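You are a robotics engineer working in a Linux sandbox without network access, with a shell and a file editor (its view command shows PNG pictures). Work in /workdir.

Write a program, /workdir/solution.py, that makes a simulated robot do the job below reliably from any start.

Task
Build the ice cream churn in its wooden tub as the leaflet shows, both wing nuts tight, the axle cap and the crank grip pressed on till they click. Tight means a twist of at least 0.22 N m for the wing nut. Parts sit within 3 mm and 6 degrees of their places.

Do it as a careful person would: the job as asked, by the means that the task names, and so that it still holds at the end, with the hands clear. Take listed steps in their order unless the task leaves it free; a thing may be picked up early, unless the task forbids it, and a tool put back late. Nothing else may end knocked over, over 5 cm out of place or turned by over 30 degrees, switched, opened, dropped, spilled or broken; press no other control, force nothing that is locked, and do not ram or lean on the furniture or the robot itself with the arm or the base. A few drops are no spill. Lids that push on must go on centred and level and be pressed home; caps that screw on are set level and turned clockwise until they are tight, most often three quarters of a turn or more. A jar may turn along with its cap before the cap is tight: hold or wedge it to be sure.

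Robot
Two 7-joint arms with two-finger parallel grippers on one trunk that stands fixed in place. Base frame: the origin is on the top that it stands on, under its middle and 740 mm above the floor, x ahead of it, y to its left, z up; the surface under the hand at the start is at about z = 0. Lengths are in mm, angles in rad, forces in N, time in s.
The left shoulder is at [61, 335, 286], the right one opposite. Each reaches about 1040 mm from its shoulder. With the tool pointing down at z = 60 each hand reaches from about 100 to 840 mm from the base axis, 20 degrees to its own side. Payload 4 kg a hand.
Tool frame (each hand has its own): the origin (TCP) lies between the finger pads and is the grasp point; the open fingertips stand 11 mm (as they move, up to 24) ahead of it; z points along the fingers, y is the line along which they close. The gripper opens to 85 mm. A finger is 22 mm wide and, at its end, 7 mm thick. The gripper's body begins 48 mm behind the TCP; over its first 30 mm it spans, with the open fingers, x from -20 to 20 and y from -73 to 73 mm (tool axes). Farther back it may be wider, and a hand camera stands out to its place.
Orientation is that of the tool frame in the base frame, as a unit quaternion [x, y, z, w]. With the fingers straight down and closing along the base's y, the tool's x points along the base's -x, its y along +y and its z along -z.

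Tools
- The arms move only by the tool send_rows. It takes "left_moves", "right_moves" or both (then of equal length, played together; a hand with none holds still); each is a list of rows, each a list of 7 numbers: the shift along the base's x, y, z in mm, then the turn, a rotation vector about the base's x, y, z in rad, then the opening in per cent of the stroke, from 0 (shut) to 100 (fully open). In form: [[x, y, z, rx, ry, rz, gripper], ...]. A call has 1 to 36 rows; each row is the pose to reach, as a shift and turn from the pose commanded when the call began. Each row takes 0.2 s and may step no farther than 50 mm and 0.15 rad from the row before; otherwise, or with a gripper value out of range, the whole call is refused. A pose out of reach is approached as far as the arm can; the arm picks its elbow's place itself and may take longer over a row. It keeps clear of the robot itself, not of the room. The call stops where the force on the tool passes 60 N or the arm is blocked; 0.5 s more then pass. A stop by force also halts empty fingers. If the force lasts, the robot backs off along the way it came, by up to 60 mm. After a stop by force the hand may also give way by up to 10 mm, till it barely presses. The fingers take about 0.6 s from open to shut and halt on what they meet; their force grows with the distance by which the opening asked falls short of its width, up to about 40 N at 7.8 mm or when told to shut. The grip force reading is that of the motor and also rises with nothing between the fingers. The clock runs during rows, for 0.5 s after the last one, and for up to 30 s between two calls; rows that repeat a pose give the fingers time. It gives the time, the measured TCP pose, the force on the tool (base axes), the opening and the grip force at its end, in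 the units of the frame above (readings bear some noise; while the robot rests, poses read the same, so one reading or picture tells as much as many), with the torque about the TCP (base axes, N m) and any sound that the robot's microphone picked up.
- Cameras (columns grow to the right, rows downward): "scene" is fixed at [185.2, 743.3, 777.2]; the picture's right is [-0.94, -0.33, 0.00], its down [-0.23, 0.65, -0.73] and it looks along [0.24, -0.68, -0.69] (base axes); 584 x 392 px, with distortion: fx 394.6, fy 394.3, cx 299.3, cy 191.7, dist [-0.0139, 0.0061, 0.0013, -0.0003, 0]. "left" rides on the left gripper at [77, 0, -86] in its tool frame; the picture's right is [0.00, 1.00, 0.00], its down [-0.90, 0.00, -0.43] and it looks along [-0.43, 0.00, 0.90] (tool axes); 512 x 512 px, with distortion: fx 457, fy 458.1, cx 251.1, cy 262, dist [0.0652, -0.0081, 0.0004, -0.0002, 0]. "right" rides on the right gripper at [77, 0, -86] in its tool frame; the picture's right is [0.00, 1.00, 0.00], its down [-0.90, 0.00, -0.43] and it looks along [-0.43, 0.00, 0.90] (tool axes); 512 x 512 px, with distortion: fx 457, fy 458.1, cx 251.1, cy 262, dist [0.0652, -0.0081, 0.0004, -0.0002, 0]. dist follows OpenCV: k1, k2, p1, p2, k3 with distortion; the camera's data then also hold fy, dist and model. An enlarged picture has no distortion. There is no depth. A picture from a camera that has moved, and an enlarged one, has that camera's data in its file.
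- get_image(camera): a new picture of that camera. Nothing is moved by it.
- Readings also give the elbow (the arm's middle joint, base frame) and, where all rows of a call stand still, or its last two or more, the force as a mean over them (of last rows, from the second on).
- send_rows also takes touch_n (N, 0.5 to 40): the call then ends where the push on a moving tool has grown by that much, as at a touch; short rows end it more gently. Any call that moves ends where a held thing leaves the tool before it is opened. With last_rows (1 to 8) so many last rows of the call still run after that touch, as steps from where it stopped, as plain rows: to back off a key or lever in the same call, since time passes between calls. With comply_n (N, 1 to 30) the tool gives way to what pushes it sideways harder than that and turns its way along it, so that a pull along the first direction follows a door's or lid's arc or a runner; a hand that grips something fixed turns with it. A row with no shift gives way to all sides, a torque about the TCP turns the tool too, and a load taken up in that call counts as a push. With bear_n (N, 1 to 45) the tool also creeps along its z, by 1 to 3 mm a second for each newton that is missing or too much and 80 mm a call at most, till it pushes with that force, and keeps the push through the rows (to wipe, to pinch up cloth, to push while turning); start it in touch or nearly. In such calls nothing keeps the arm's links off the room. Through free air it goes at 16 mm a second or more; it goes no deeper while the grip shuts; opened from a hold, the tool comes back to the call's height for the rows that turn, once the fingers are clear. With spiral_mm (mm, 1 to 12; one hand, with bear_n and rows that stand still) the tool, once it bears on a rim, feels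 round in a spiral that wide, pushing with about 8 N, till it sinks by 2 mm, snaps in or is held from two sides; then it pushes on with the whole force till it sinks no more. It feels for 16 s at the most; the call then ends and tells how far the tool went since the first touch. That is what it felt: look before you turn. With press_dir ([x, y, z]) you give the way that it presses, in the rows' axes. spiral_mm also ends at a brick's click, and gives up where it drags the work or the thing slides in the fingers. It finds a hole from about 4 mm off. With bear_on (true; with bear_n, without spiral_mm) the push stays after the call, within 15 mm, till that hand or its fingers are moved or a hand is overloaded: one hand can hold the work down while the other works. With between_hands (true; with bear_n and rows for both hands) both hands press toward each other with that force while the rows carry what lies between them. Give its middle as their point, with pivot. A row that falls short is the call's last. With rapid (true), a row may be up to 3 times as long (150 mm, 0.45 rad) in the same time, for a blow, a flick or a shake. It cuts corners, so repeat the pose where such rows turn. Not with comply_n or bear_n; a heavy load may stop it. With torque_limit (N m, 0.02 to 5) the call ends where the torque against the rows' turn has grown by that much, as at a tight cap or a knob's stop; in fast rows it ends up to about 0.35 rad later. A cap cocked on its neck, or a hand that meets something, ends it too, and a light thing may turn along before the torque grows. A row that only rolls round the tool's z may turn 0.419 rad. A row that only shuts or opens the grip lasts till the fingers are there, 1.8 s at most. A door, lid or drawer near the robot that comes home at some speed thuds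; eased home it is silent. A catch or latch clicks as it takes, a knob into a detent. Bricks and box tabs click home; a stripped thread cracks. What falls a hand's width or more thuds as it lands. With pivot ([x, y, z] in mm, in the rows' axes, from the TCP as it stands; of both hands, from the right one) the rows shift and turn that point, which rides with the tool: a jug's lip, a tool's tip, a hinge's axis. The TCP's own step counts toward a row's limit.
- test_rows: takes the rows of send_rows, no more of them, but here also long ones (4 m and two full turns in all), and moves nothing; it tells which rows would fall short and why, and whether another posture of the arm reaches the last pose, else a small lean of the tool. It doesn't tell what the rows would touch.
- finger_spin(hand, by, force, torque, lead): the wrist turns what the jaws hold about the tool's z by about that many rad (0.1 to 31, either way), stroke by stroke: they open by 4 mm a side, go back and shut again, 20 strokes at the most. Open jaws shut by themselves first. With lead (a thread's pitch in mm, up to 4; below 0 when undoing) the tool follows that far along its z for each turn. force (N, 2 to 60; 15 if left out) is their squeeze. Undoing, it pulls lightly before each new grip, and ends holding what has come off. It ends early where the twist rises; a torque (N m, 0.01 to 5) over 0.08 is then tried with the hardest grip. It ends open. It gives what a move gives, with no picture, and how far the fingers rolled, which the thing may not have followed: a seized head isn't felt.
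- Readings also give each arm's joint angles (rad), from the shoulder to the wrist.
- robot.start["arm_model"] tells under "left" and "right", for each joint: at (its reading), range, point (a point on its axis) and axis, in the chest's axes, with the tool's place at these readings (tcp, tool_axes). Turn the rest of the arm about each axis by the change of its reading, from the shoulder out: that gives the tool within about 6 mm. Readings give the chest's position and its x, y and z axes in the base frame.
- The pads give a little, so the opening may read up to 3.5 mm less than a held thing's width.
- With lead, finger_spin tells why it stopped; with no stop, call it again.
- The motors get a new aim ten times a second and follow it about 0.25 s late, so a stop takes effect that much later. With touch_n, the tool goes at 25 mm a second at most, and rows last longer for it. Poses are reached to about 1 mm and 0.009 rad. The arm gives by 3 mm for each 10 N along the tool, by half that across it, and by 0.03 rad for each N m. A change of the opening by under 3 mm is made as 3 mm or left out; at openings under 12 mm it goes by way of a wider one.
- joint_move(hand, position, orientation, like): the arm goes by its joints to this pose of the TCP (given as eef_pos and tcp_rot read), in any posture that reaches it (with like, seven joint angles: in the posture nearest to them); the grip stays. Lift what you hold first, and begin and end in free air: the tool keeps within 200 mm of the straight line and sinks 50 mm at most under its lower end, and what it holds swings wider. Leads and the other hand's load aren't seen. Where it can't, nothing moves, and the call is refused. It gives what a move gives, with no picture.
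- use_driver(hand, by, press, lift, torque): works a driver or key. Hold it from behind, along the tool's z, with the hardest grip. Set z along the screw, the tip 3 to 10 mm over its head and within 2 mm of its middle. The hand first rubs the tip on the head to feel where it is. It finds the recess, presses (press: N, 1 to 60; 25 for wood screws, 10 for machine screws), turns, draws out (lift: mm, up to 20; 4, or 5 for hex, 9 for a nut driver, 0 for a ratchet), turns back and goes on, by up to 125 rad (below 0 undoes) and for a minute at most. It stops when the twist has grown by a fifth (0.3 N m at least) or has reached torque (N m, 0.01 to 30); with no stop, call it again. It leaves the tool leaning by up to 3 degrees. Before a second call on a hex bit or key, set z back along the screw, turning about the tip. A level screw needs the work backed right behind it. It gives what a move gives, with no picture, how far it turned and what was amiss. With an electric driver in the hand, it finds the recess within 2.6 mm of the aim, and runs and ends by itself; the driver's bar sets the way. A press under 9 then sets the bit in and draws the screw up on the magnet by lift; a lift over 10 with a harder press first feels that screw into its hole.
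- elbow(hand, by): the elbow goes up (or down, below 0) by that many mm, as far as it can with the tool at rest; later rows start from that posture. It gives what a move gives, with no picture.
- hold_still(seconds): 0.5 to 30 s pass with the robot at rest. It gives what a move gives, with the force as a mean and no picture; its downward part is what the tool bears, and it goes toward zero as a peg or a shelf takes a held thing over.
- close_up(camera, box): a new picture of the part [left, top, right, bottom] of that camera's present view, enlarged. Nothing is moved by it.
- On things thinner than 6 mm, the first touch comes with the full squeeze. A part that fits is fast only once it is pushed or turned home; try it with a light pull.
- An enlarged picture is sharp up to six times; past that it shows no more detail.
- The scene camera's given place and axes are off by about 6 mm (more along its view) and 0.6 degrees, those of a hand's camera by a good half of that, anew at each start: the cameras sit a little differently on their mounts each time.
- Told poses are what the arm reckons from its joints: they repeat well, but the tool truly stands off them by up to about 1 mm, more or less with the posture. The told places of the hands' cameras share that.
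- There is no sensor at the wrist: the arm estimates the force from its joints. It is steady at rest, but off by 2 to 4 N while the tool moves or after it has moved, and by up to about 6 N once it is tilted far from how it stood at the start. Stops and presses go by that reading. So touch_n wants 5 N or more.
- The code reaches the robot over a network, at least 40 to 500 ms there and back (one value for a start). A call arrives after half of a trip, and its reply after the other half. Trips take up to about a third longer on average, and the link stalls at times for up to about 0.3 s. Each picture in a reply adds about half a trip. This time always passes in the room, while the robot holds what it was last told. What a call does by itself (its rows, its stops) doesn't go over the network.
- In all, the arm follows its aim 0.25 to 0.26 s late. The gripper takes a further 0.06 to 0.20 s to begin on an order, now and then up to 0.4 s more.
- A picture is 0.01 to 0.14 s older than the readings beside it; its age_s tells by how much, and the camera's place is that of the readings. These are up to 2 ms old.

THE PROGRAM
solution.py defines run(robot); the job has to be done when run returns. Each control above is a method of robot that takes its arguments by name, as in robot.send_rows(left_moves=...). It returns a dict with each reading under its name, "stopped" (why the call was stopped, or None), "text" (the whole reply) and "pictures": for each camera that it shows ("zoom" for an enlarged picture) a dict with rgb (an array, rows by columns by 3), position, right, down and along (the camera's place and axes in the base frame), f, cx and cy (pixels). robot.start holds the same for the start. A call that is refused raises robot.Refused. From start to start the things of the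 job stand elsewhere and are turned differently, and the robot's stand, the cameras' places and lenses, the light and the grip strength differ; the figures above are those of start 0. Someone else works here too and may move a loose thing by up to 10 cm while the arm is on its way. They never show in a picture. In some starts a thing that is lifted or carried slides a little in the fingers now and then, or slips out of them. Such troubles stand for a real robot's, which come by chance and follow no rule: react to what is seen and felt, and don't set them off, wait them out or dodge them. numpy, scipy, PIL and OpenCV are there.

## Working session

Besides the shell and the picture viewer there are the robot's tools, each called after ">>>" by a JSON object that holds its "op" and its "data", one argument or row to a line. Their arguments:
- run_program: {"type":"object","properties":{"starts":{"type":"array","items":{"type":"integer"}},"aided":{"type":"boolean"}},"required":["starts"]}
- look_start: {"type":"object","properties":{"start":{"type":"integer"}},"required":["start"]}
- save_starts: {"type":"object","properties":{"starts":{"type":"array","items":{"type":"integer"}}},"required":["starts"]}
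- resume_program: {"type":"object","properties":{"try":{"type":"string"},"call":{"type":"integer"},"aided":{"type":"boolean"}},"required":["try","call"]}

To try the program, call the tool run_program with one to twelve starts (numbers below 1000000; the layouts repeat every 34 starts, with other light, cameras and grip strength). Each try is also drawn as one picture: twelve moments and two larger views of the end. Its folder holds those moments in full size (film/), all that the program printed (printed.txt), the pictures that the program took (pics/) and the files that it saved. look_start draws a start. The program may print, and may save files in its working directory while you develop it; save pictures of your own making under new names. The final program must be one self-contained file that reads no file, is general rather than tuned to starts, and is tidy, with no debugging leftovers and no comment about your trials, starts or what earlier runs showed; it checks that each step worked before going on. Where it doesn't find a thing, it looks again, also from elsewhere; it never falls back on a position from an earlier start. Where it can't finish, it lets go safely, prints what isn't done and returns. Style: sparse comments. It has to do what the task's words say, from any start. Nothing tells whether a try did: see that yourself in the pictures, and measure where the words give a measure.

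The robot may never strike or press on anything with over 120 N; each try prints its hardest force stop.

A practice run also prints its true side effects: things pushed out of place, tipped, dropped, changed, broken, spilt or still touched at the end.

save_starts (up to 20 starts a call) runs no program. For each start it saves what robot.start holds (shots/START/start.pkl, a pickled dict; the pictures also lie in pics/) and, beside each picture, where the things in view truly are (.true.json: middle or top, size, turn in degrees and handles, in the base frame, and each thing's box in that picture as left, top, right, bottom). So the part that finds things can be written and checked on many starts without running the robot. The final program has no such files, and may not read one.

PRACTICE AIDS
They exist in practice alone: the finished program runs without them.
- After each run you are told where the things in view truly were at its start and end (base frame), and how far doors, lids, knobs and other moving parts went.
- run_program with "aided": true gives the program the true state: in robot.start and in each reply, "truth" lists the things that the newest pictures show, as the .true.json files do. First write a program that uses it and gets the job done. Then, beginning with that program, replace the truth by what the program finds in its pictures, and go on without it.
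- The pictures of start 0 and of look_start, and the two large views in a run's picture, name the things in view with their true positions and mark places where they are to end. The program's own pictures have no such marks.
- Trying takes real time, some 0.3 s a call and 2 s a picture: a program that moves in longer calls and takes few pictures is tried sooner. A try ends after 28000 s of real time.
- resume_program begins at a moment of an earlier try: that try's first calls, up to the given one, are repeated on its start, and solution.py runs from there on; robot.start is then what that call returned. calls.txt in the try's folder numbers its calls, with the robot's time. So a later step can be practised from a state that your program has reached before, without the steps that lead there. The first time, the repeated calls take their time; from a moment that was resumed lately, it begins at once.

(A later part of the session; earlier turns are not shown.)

```bash
cd /workdir; for s in 27 28 29 30; do echo "=== $s"; grep -E "^==|DROP|TROUBLE|fit_marked|FAILED|plan |locate_approach|confirm|rel=" runs/034_start$s/log.txt | awk '/DROP/{p=1} /^==/{p=0; print} p' | cut -c1-230; done > /tmp/l.txt; wc /tmp/l.txt; grep -E "===|DROP|fit_marked|FAILED" /tmp/l.txt
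```

```text
  429  5889 38841 /tmp/l.txt
=== 27
   DROP freezer block way [-84. 118. 191.  -0.   0. -13.]
   [40] fit_marked freezer block ok=True seed=[441. 252.  36.] rank=9.0 rel=0.69 at [442.1 253.5  12.1 -97.8  38.3 -28.9] lean=103 true-est=[ 1.4  2.  14. ] yaw=-42.0 tilt=90 19s
FAILED freezer block
   DROP freezer block way [-82.  81. 202.   1.   0. 165.]
   [44] fit_marked freezer block ok=True seed=[473. 212.  44.] rank=12.2 rel=0.85 at [459.7 209.7  12.4 -78.8  52.6 -51.9] lean=90 true-est=[-5.1 -2.1 -0.9] yaw=113.0 tilt=90 16s
FAILED freezer block
   DROP cream can way [-85.  19. 261.   0.   0.  66.]
   [53] fit_marked cream can ok=True seed=[345. 116. 100.] rank=20.2 rel=1.52 at [ 340.9  129.7   24.     5.6   17.6 -129.5] lean=15 true-est=[ 0.   0.5 -0.9] yaw=-52.0 tilt=15 5s
   DROP cover way [ -27.   46.  204.    0.   -0. -150.]
   [77] fit_marked cover ok=False seed=[529. 101. 188.] rank=1.1 rel=0.16 at [338.8  96.2 135.9 -13.7 -11.5 -87. ] lean=16 true-est=[ 273.    71.8 -133. ] yaw=80.0 tilt=170 2s
FAILED cover
   DROP bridge look [ 29.   0. 210.   0.   0.  -0.]
   [90] fit_marked bridge ok=True seed=[521. 108.  44.] rank=26.2 rel=0.99 at [ 540.8   70.8   10.7 -130.6  121.8   -1.6] lean=178 true-est=[-1.6  1.  40.8] yaw=-86.0 tilt=0 36s
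   DROP wing nut way [149. -41. 206.  -0.   0. 153.]
   DROP bush way [ 84.  54. 262.   1.   0. 149.]
   [238] fit_marked bush ok=False seed=[544. 204.  52.] rank=3.6 rel=0.25 at [538.1 203.   60.  -98.9  36.5  62.6] lean=98 true-est=[  50.3 -246.2  -48.8] yaw=40.0 tilt=65 4s
   DROP large gear mouth [  46.    1.  206.   -0.    0. -180.]
   [272] fit_marked large gear ok=True seed=[345.  58. 196.] rank=21.6 rel=1.02 at [345.1  50.6 178.6  -0.2  -0.1  89.4] lean=0 true-est=[-0.1  0.4 -0.6] yaw=89.0 tilt=0 16s
   DROP crank way [  67.   70.  223.    0.   -0. -161.]
   [284] fit_marked crank ok=True seed=[401.  58. 108.] rank=7.8 rel=0.53 at [383.9  66.9 103.1  22.4  96.1 -66.7] lean=91 true-est=[ 10.6  -1.2 -22.5] yaw=41.0 tilt=63 40s
FAILED crank
=== 28
   DROP freezer block mouth [   0.   66.   71.    0.   -0. -180.]
   [40] fit_marked freezer block ok=True seed=[ 398. -168.  108.] rank=9.2 rel=0.98 at [ 397.2 -170.9   12.8   -0.5    0.7  135.5] lean=1 true-est=[-0.   1.2 -0.3] yaw=-45.0 tilt=0 13s
   DROP freezer block look [ -0. -96. 129.   0.   0.  -0.]
   [53] fit_marked freezer block ok=True seed=[ 214. -320.   44.] rank=14.3 rel=0.95 at [ 265.  -350.6    9.9  -69.5  -65.1   61.3] lean=89 true-est=[1.  1.1 0.2] yaw=-97.0 tilt=90 12s
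   DROP cover over [ -2.   1. 204.   0.   0.  15.]
   [94] fit_marked cover ok=True seed=[ 350. -207.  148.] rank=16.8 rel=1.39 at [ 349.7 -214.8  134.8   -0.8    1.   -48.9] lean=1 true-est=[ 0.1  0.7 -0.3] yaw=115.0 tilt=0 4s
   DROP bush over [ -1.   1. 210.  -0.  -0. -30.]
   [157] fit_marked bush ok=True seed=[ 359. -208.  180.] rank=10.3 rel=0.76 at [ 349.7 -216.   167.1    3.3    2.5  144.8] lean=3 true-est=[ 0.8  0.8 -0.1] yaw=145.0 tilt=2 3s
   DROP small gear way [-56.  88. 179.   0.   0.  67.]
   [170] fit_marked small gear ok=True seed=[382. -25. 188.] rank=3.4 rel=0.62 at [400.2 -25.5 204.1 -93.4  33.9 107.3] lean=81 true-est=[  -3.6   54.2 -199.9] yaw=137.0 tilt=180 5s
   DROP large gear way [ 55.  37. 241.  -0.   0. -99.]
   [184] fit_marked large gear ok=True seed=[ 414. -232.   36.] rank=5.2 rel=0.56 at [ 400.6 -244.    61.9  -98.4    5.3   97.3] lean=83 true-est=[ 21.8  -9.7 -20.2] yaw=80.0 tilt=102 11s
FAILED large gear
=== 29
   DROP freezer block mouth [ 0. 65. 71. -0. -0. -0.]
   [46] fit_marked freezer block ok=True seed=[ 409. -100.  108.] rank=12.6 rel=0.97 at [413.6 -99.6  11.5  -0.2  -1.2  88.8] lean=1 true-est=[-0.6 -0.7  1. ] yaw=-90.0 tilt=0 20s
   DROP freezer block over [ -1. -67. 130.  -0.   0.   0.]
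   [60] fit_marked freezer block ok=True seed=[ 281. -100.  100.] rank=12.2 rel=1.08 at [ 282.7 -100.    11.4    1.4   -1.2  -90.1] lean=2 true-est=[-1.8  0.2  1.1] yaw=90.0 tilt=0 20s
   DROP cream can way [-33.  12. 193.  -0.   0.   7.]
   [74] fit_marked cream can ok=True seed=[ 345. -108.   92.] rank=27.1 rel=1.53 at [344.5 -54.9  46.3  39.6  37.1 -66.9] lean=51 true-est=[ 0.3  0.2 -0.6] yaw=3.0 tilt=51 8s
   DROP bridge way [120.  69. 260.  -0.  -0. -35.]
   [107] fit_marked bridge ok=True seed=[ 386. -228.   44.] rank=11.5 rel=0.62 at [ 433.  -212.1  -40.  -107.4   16.4   91.7] lean=93 true-est=[-16.5  -8.1  70.2] yaw=-128.0 tilt=14 24s
   [109] fit_marked bridge ok=True seed=[ 386. -228.   44.] rank=12.4 rel=0.67 at [ 423.6 -209.1  -58.2   41.4   77.2  -13.5] lean=87 true-est=[-48.   19.4  86. ] yaw=-128.0 tilt=14 24s
   [111] fit_marked bridge ok=True seed=[ 386. -228.   44.] rank=11.4 rel=0.62 at [ 418.6 -215.7  -59.9   41.4   77.5  -14. ] lean=88 true-est=[-42.9  25.9  87.8] yaw=-128.0 tilt=14 25s
   [113] fit_marked bridge ok=False seed=[ 386. -228.   44.] rank=11.4 rel=0.62 at [ 419.5 -214.5  -58.4   40.6   78.   -14.8] lean=88 true-est=[-43.9  24.7  86.3] yaw=-128.0 tilt=14 26s
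   [117] fit_marked bridge ok=True seed=[ 386. -228.   44.] rank=11.0 rel=0.59 at [ 419.6 -205.3  -38.1   -7.7   93.2  -66.7] lean=87 true-est=[-43.8  15.8  65.6] yaw=-128.0 tilt=14 26s
FAILED bridge
=== 30
   DROP freezer block look [  0.  11. 129.   0.  -0.   0.]
   [50] fit_marked freezer block ok=True seed=[320.  93.  60.] rank=17.6 rel=1.02 at [352.1  91.6  18.5 -30.1 -31.5  82.4] lean=40 true-est=[ 3.8 -0.1 -0.9] yaw=-90.0 tilt=40 21s
   DROP freezer block way [ -5.  12. 192.  -0.  -0. 170.]
   [67] fit_marked freezer block ok=True seed=[360. 108.  60.] rank=12.4 rel=1.01 at [ 354.3  104.8   12.2   -0.2   -0.1 -103. ] lean=0 true-est=[0.6 1.  0.3] yaw=77.0 tilt=0 19s
   DROP cream can way [  0.  -0. 188.  -0.  -0.  30.]
   [78] fit_marked cream can ok=True seed=[344. 108.  84.] rank=23.5 rel=1.57 at [344.4  99.7  12.8  -0.3  -0.  -87.2] lean=0 true-est=[ 1.4  1.1 -0.8] yaw=112.0 tilt=0 8s
   DROP paddle mouth [  0.  -1. 135.  -0.   0.  60.]
   [93] fit_marked paddle ok=True seed=[344. 101. 108.] rank=15.5 rel=1.09 at [345.  100.6  15.8  -0.1   0.1 -32.4] lean=0 true-est=[0.9 1.2 0.7] yaw=-32.0 tilt=0 42s
   DROP cover over [  0.   2. 203.  -0.   0. -15.]
   [110] fit_marked cover ok=True seed=[344. 101. 148.] rank=22.1 rel=1.49 at [344.8  99.7 134.5   0.3   0.6 175.3] lean=0 true-est=[1.2 0.2 0. ] yaw=-19.0 tilt=0 7s
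   DROP wing nut mouth [112.   0. 179.   0.  -0.  68.]
   [134] fit_marked wing nut ok=True seed=[345. -12. 180.] rank=12.9 rel=0.93 at [344.3 -12.6 177.8  -0.2   0.5 158.5] lean=0 true-est=[ 0.7  0.6 -0.8] yaw=158.0 tilt=0 16s
   DROP bush way [-70.  26. 209.  -1.   0. -49.]
   [176] fit_marked bush ok=False seed=[496. 196.  12.] rank=0.2 rel=0.01 at [517.9 210.   -7.7 138.3  20.9 -78.3] lean=119 true-est=[-48.9 -51.3  24. ] yaw=-100.0 tilt=90 5s
   [181] fit_marked bush ok=False seed=[496. 196.  12.] rank=0.2 rel=0.01 at [492.4 205.4   1.6  -1.2  64.5   0.1] lean=65 true-est=[-38.5 -50.5   6.6] yaw=-100.0 tilt=90 5s
   [185] fit_marked bush ok=True seed=[464. 156.  12.] rank=14.1 rel=0.90 at [452.4 155.8  11.   16.4  87.5   0.9] lean=89 true-est=[0.8 0.8 0.8] yaw=-100.0 tilt=90 5s
   [188] fit_marked bush ok=False seed=[496. 196.  12.] rank=0.2 rel=0.01 at [497.4 206.   34.  153.7   1.3 -89.1] lean=120 true-est=[-27.6 -50.6 -17.5] yaw=-100.0 tilt=90 5s
   [195] fit_marked bush ok=False seed=[496. 196.  12.] rank=0.2 rel=0.01 at [498.7 208.3  31.8 144.9  14.2 -82.1] lean=120 true-est=[-29.3 -50.8 -15.3] yaw=-100.0 tilt=90 5s
FAILED bush
   DROP crank way [126.  38. 227.  -0.   0. 151.]
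   [226] fit_marked crank ok=True seed=[423.  19.  28.] rank=12.3 rel=0.77 at [381.4  15.8  56.4  69.9  45.8 -17.6] lean=83 true-est=[ -0.9  -1.4 -25.5] yaw=21.0 tilt=90 37s
   [228] fit_marked crank ok=True seed=[423.  19.  28.] rank=11.7 rel=0.75 at [378.5  14.3  53.1  71.6  42.8 -13.7] lean=83 true-est=[  0.7  -0.6 -24. ] yaw=21.0 tilt=90 39s
   [230] fit_marked crank ok=True seed=[431.  27.  28.] rank=10.2 rel=0.75 at [391.   11.6 -24.   90.3 -20.7  59.4] lean=87 true-est=[-7.4 -0.1 16.5] yaw=21.0 tilt=90 36s
   [232] fit_marked crank ok=True seed=[423.  19.  28.] rank=12.6 rel=0.78 at [383.8  17.2  58.9  68.5  47.9 -20.4] lean=83 true-est=[ -2.3  -2.3 -27. ] yaw=21.0 tilt=90 37s
   [234] fit_marked crank ok=True seed=[431.  27.  28.] rank=12.6 rel=0.84 at [379.7  12.3  37.1  75.5  37.1  -6.3] lean=84 true-est=[ -2.5  -0.1 -11.2] yaw=21.0 tilt=90 38s
FAILED crank
```

```bash
cd /workdir; python3 - <<'EOF'
import cv2,numpy as np
fs=['runs/034_start27/fm040.jpg','runs/034_start27/fm284.jpg','runs/034_start28/fm184.jpg','runs/034_start29/fm107.jpg','runs/034_start30/fm226.jpg','runs/034_start27/fm090.jpg']
ims=[cv2.imread(f) for f in fs]
print([i.shape for i in ims])
ims=[cv2.resize(np.pad(i,((0,0),(0,1536-i.shape[1]),(0,0))),(960,640),interpolation=cv2.INTER_AREA) for i in ims]
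cv2.imwrite('/tmp/m.png',np.vstack([np.hstack(ims[k:k+2]) for k in (0,2,4)]))
EOF
```

```text
[(1024, 1536, 3), (1024, 1536, 3), (1024, 1024, 3), (1024, 1024, 3), (1024, 1536, 3), (1024, 1536, 3)]
```

View /tmp/m.png

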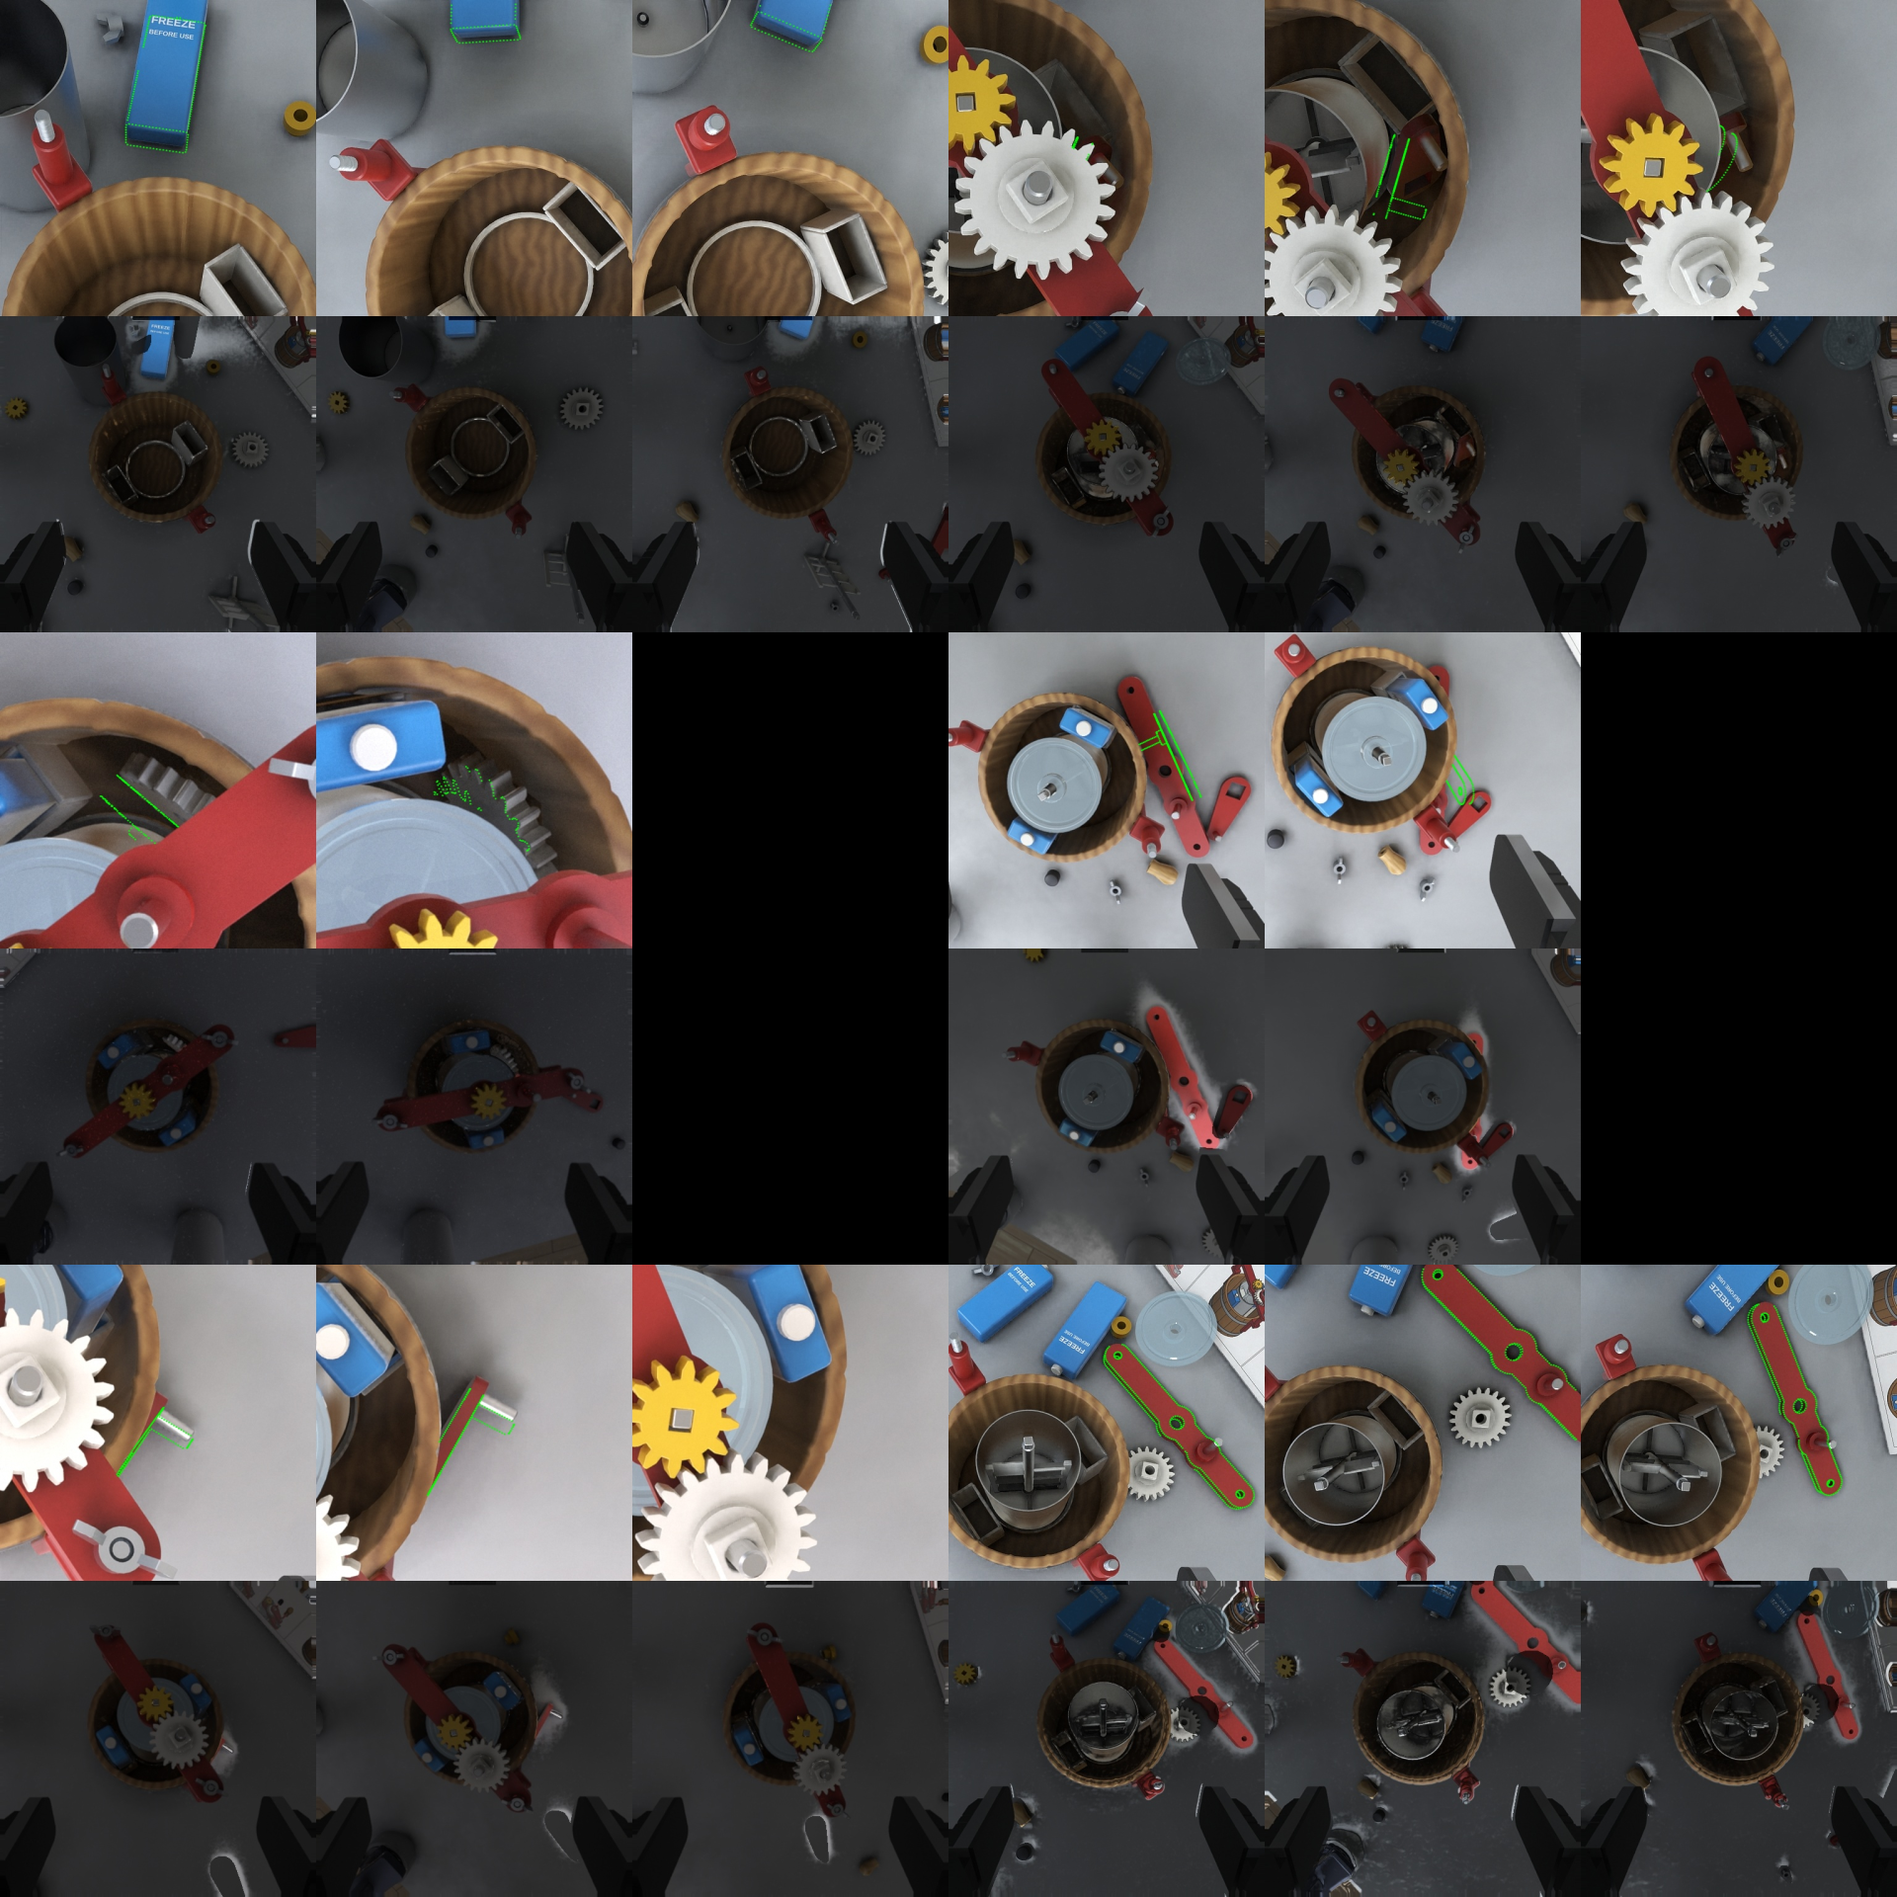

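```bash
cd /workdir; for d in runs/02[0-9]_* runs/03[0-4]_*; do [ -f $d/log.txt ] && grep -n -B1 -E "TROUBLE Lost the .* left" $d/log.txt | cut -c1-150 | sed "s|^|${d#runs/} |" | grep -v -- "--$" | awk 'NR%2==1{a=$0} NR%2==0{print substr(a,1,130), "|", $7,$8}'; done | head -70
```

```text
021_start19 210-279 #172 swing_to r  J part=[357.5  16.8  65.3] F=[-1.2, 0.3, 0.6] w=0.0 the held thing left the tool  | left the
021_start19 271-386 #234 lift_clear l [-0.1, -0.1, 30.1, 0.0] {'touch_n': 20} part=[352.1 -97.9  27.9] F=[-0.7, -0.9, -1.9] w=0.0  | left the
021_start6 167-208 #101 swing_to r  J part=[323.3 -48.2 195.6] F=[-0.7, -2.8, -0.1] w=0.0 the held thing left the tool thud | block left
021_start6 611-1063 #539 swing_to r  J part=[ 575.7 -475.6  176. ] F=[-1.9, -0.3, 0.6] w=0.0 the held thing left the tool thud | gear left
021_start6 633-1090 #557 swing_to r  J part=[ 568.1 -462.3  189.9] F=[1.8, -1.1, -2.5] w=0.0 the held thing left the tool  | gear left
023_start12 204-173 #125 swing_to r  J part=[ 27.8 170.9 126.8] F=[1.8, -3.0, 1.3] w=0.0 the held thing left the tool  | can left
028_start1 656-917 #585 swing l  J part=[ 489.9 -131.4  156.9] F=[-0.4, 0.4, 3.3] w=0.0 the held thing left the tool  | left the
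030_start11 488-656 #394 lift_clear r [-0.0, 0.3, 170.0, 0.0] {'touch_n': 20} part=[120.9 242.3 122.7] F=[1.1, -0.9, -2.3] w=0.0 t | nut left
030_start13 839-1392 #752 swing r  J part=[ 571.4 -208.9  175.7] F=[0.0, 2.4, -2.0] w=0.0 the held thing left the tool thud | cap left
030_start2 404-556 #329 lift_clear r [0.0, -0.1, 170.0, 0.0] {'touch_n': 20} part=[100.  194.2 124.7] F=[-1.1, -0.3, -2.1] w=0.0 t | nut left
030_start2 912-1311 #796 swing r  J part=[291.8  50.  229.1] F=[-1.7, -0.7, -0.7] w=0.0 the held thing left the tool  | left the
030_start3 174-147 #91 swing l  J part=[334.1 429.8  93.4] F=[-0.8, 0.8, -1.1] w=0.0 the held thing left the tool  | block left
030_start3 228-223 #134 swing l  J part=[322.4 211.5  75.6] F=[0.2, 0.3, -0.1] w=0.0 the held thing left the tool  | can left
030_start9 276-312 #198 lift_clear r [0.1, -0.2, 30.0, 0.0] {'touch_n': 20} part=[ 424.2 -489.8   30.1] F=[0.7, -1.6, -1.9] w=0.0  | left the
030_start9 308-355 #222 enter r [0.1, -0.3, -17.8, 0.0] {'touch_n': 7} part=[345.2 -99.8 192.4] F=[0.1, -1.6, -0.7] w=0.0 the held | left the
031_start11 102-107 #75 swing l  J part=[455.4 223.6 189.8] F=[1.8, 0.4, -1.9] w=0.0 the held thing left the tool thud | block left
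031_start11 577-943 #542 swing r  J part=[111.6  89.8 160.9] F=[1.0, 0.7, -1.4] w=0.0 the held thing left the tool thud | gear left
031_start13 363-681 #342 swing r  J part=[ 364.1 -523.7  262.2] F=[2.3, 0.9, -0.8] w=0.0 the held thing left the tool thud | nut left
032_start15 120-136 #93 lift_clear r [-0.0, 0.0, 30.0, 0.0] {'touch_n': 20} part=[333.8 160.7  30.9] F=[-0.1, 1.2, -0.9] w=24.0 th | block left
032_start19 99-95 #68 lift_clear l [-0.0, -0.0, 29.8, 0.0] {'touch_n': 20} part=[453.5 121.   30.1] F=[-0.5, 0.0, -1.5] w=27.6 the | block left
032_start19 433-723 #401 swing r  J part=[299.7  64.9 118.8] F=[-0.2, 0.2, 1.8] w=0.0 the held thing left the tool  | nut left
032_start22 589-942 #553 lift_clear r [0.2, 0.1, 30.0, -0.0] {'touch_n': 20} part=[ 345.4 -147.6  217.2] F=[1.0, 1.3, -0.5] w=0.0  | gear left
032_start25 112-135 #80 settle l [-0.1, 0.2, -60.4, -0.0] {'touch_n': 7} part=[396.9 -98.5  42. ] F=[-0.3, 0.3, 0.7] w=35.2 the he | block left
034_start29 196-340 #196 lift_clear l [0.1, 0.2, 29.8, 0.0] {'touch_n': 20} part=[366.9 118.2  30.5] F=[0.0, 0.6, 0.3] w=0.0 the h | can left
```

```bash
cd /workdir; cat dev/d_state.py dev/fake.py; sed -n 1,40p dev/t5.py
```

```text
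import os,types; os.chdir('/workdir'); exec(open('dev/d_data.py').read())
from fake import Fake
def load_state(t,tag):
    S=pickle.load(open(f'runs/{t}/state_{tag}.pkl','rb')); n=int(t.split('start')[1])%34
    robot=Fake(n,types.SimpleNamespace(**globals())); robot.start=S['start']; robot.now=dict(S['start']); robot.arms={h:Arm(h,S['start']) for h in HANDS}
    job=Job(robot); vars(job.rig).update(S['rig']); job.planner.ground=Delaunay(S['ground'])
    ds=S['things'] if 'kinds' in S else S['things'][:-2]+S['things'][:-3:-1]
    for th,d in zip(job.rig.things,ds): vars(th).update(d)
    return job
import pickle, numpy as np, sys
sys.path.insert(0,'dev')
from layout import truth
class Fake:
    class Refused(Exception): pass
    def __init__(s,n,M):
        s.M=M; s.start=pickle.load(open(f'shots/{n}/start.pkl','rb')); s.start['truth']=truth(n); s.now=dict(s.start); s.arms={h:M.Arm(h,s.start) for h in M.HANDS}; s.moves=[]
    def put(s,hand,q):
        T=s.arms[hand].place(np.array(q))[0]
        s.now.update({hand+'_joint angles':list(q),hand+'_eef_pos':T[:3,3],hand+'_tcp_rot':s.M.Rotation.from_matrix(T[:3,:3]).as_quat()})
    def joint_move(s,hand,position,orientation,like):
        s.moves.append((hand,np.array(s.now[hand+'_joint angles']),np.array(like)))
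        s.now['time']+=1+3*abs(np.array(like)-s.now[hand+'_joint angles']).max(); s.put(hand,like); return dict(s.now)
    def get_image(s,camera): return s.start
# planner test for fallen parts: t5.py LAYOUT kinds...
import sys,types,os; os.chdir('/workdir')
exec(open('dev/d_data.py').read())
from fake import Fake
M=types.SimpleNamespace(**globals())
n=int(sys.argv[1]); rng=np.random.default_rng(n)
robot=Fake(n,M); job=Job(robot); rig=job.rig
for t in robot.start['truth']:
    k,T=truth_pose(t)
    if k is GRIP: T=GRIP.shape.grounded(T)
    th=[x for x in rig.things if x.kind is k and x.T is None][0]; th.T=T
rig.wall=job.tub.T@shift(0,500,0); job.planner.ground=Delaunay([t.middle[:2] for t in job.scout.parts if t.T is not None])
for step,part in zip(STEPS,job.scout.parts):
    seat=job.seat_by(step,step.mouths[0]); home=part.middle
    if (len(sys.argv)<3 or part.name.split()[-1] in sys.argv[2:]) and part is [p for p in job.scout.parts if p.kind is step.kind][0]:
      out=[]; t0=time.time()
      for rest in part.kind.rests[1:]:
        if part.kind is SMALL_GEAR and rest[2,2]<-.9: continue
        for _ in range(50):
            part.T=flat(*(home[:2]+rng.normal(0,40,2)),rng.uniform(0,6.3))@pose(-apply(rest,part.shape.middle)*(1,1,0))@rest
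            if rig.clearance('left',raised(apply(part.T,part.shape.sparse),0),[part],-200)>15: break
        s=f'{np.degrees(lean_of(part.T)):.0f}'
        for hop in range(5):
            if job.planner.to_seat(part,part.T,step,seat): break
            try: plan=job.planner.to_stop(part,step,seat)
            except Trouble as e: s+=' FAIL'; break
            rig.hand=plan.hand; tl=lambda T: round(np.degrees(angle_between((T@plan.grasp)[:3,2],-Z)))
            part.T=part.shape.settled(plan.goals[0])
            s+=f' w{plan.width}:{tl(plan.start)}/{tl(plan.goals[0])}>{np.degrees(lean_of(plan.goals[0])):.0f}>{np.degrees(lean_of(part.T)):.0f}'
        else: s+=' LOOP'
        out.append(s)
      print(part.name,f'{time.time()-t0:.0f}s:',' | '.join(out),flush=True)
    part.T=seat@(SAG if part.kind is CRANK else np.eye(4)); part.seat=step.seat
```

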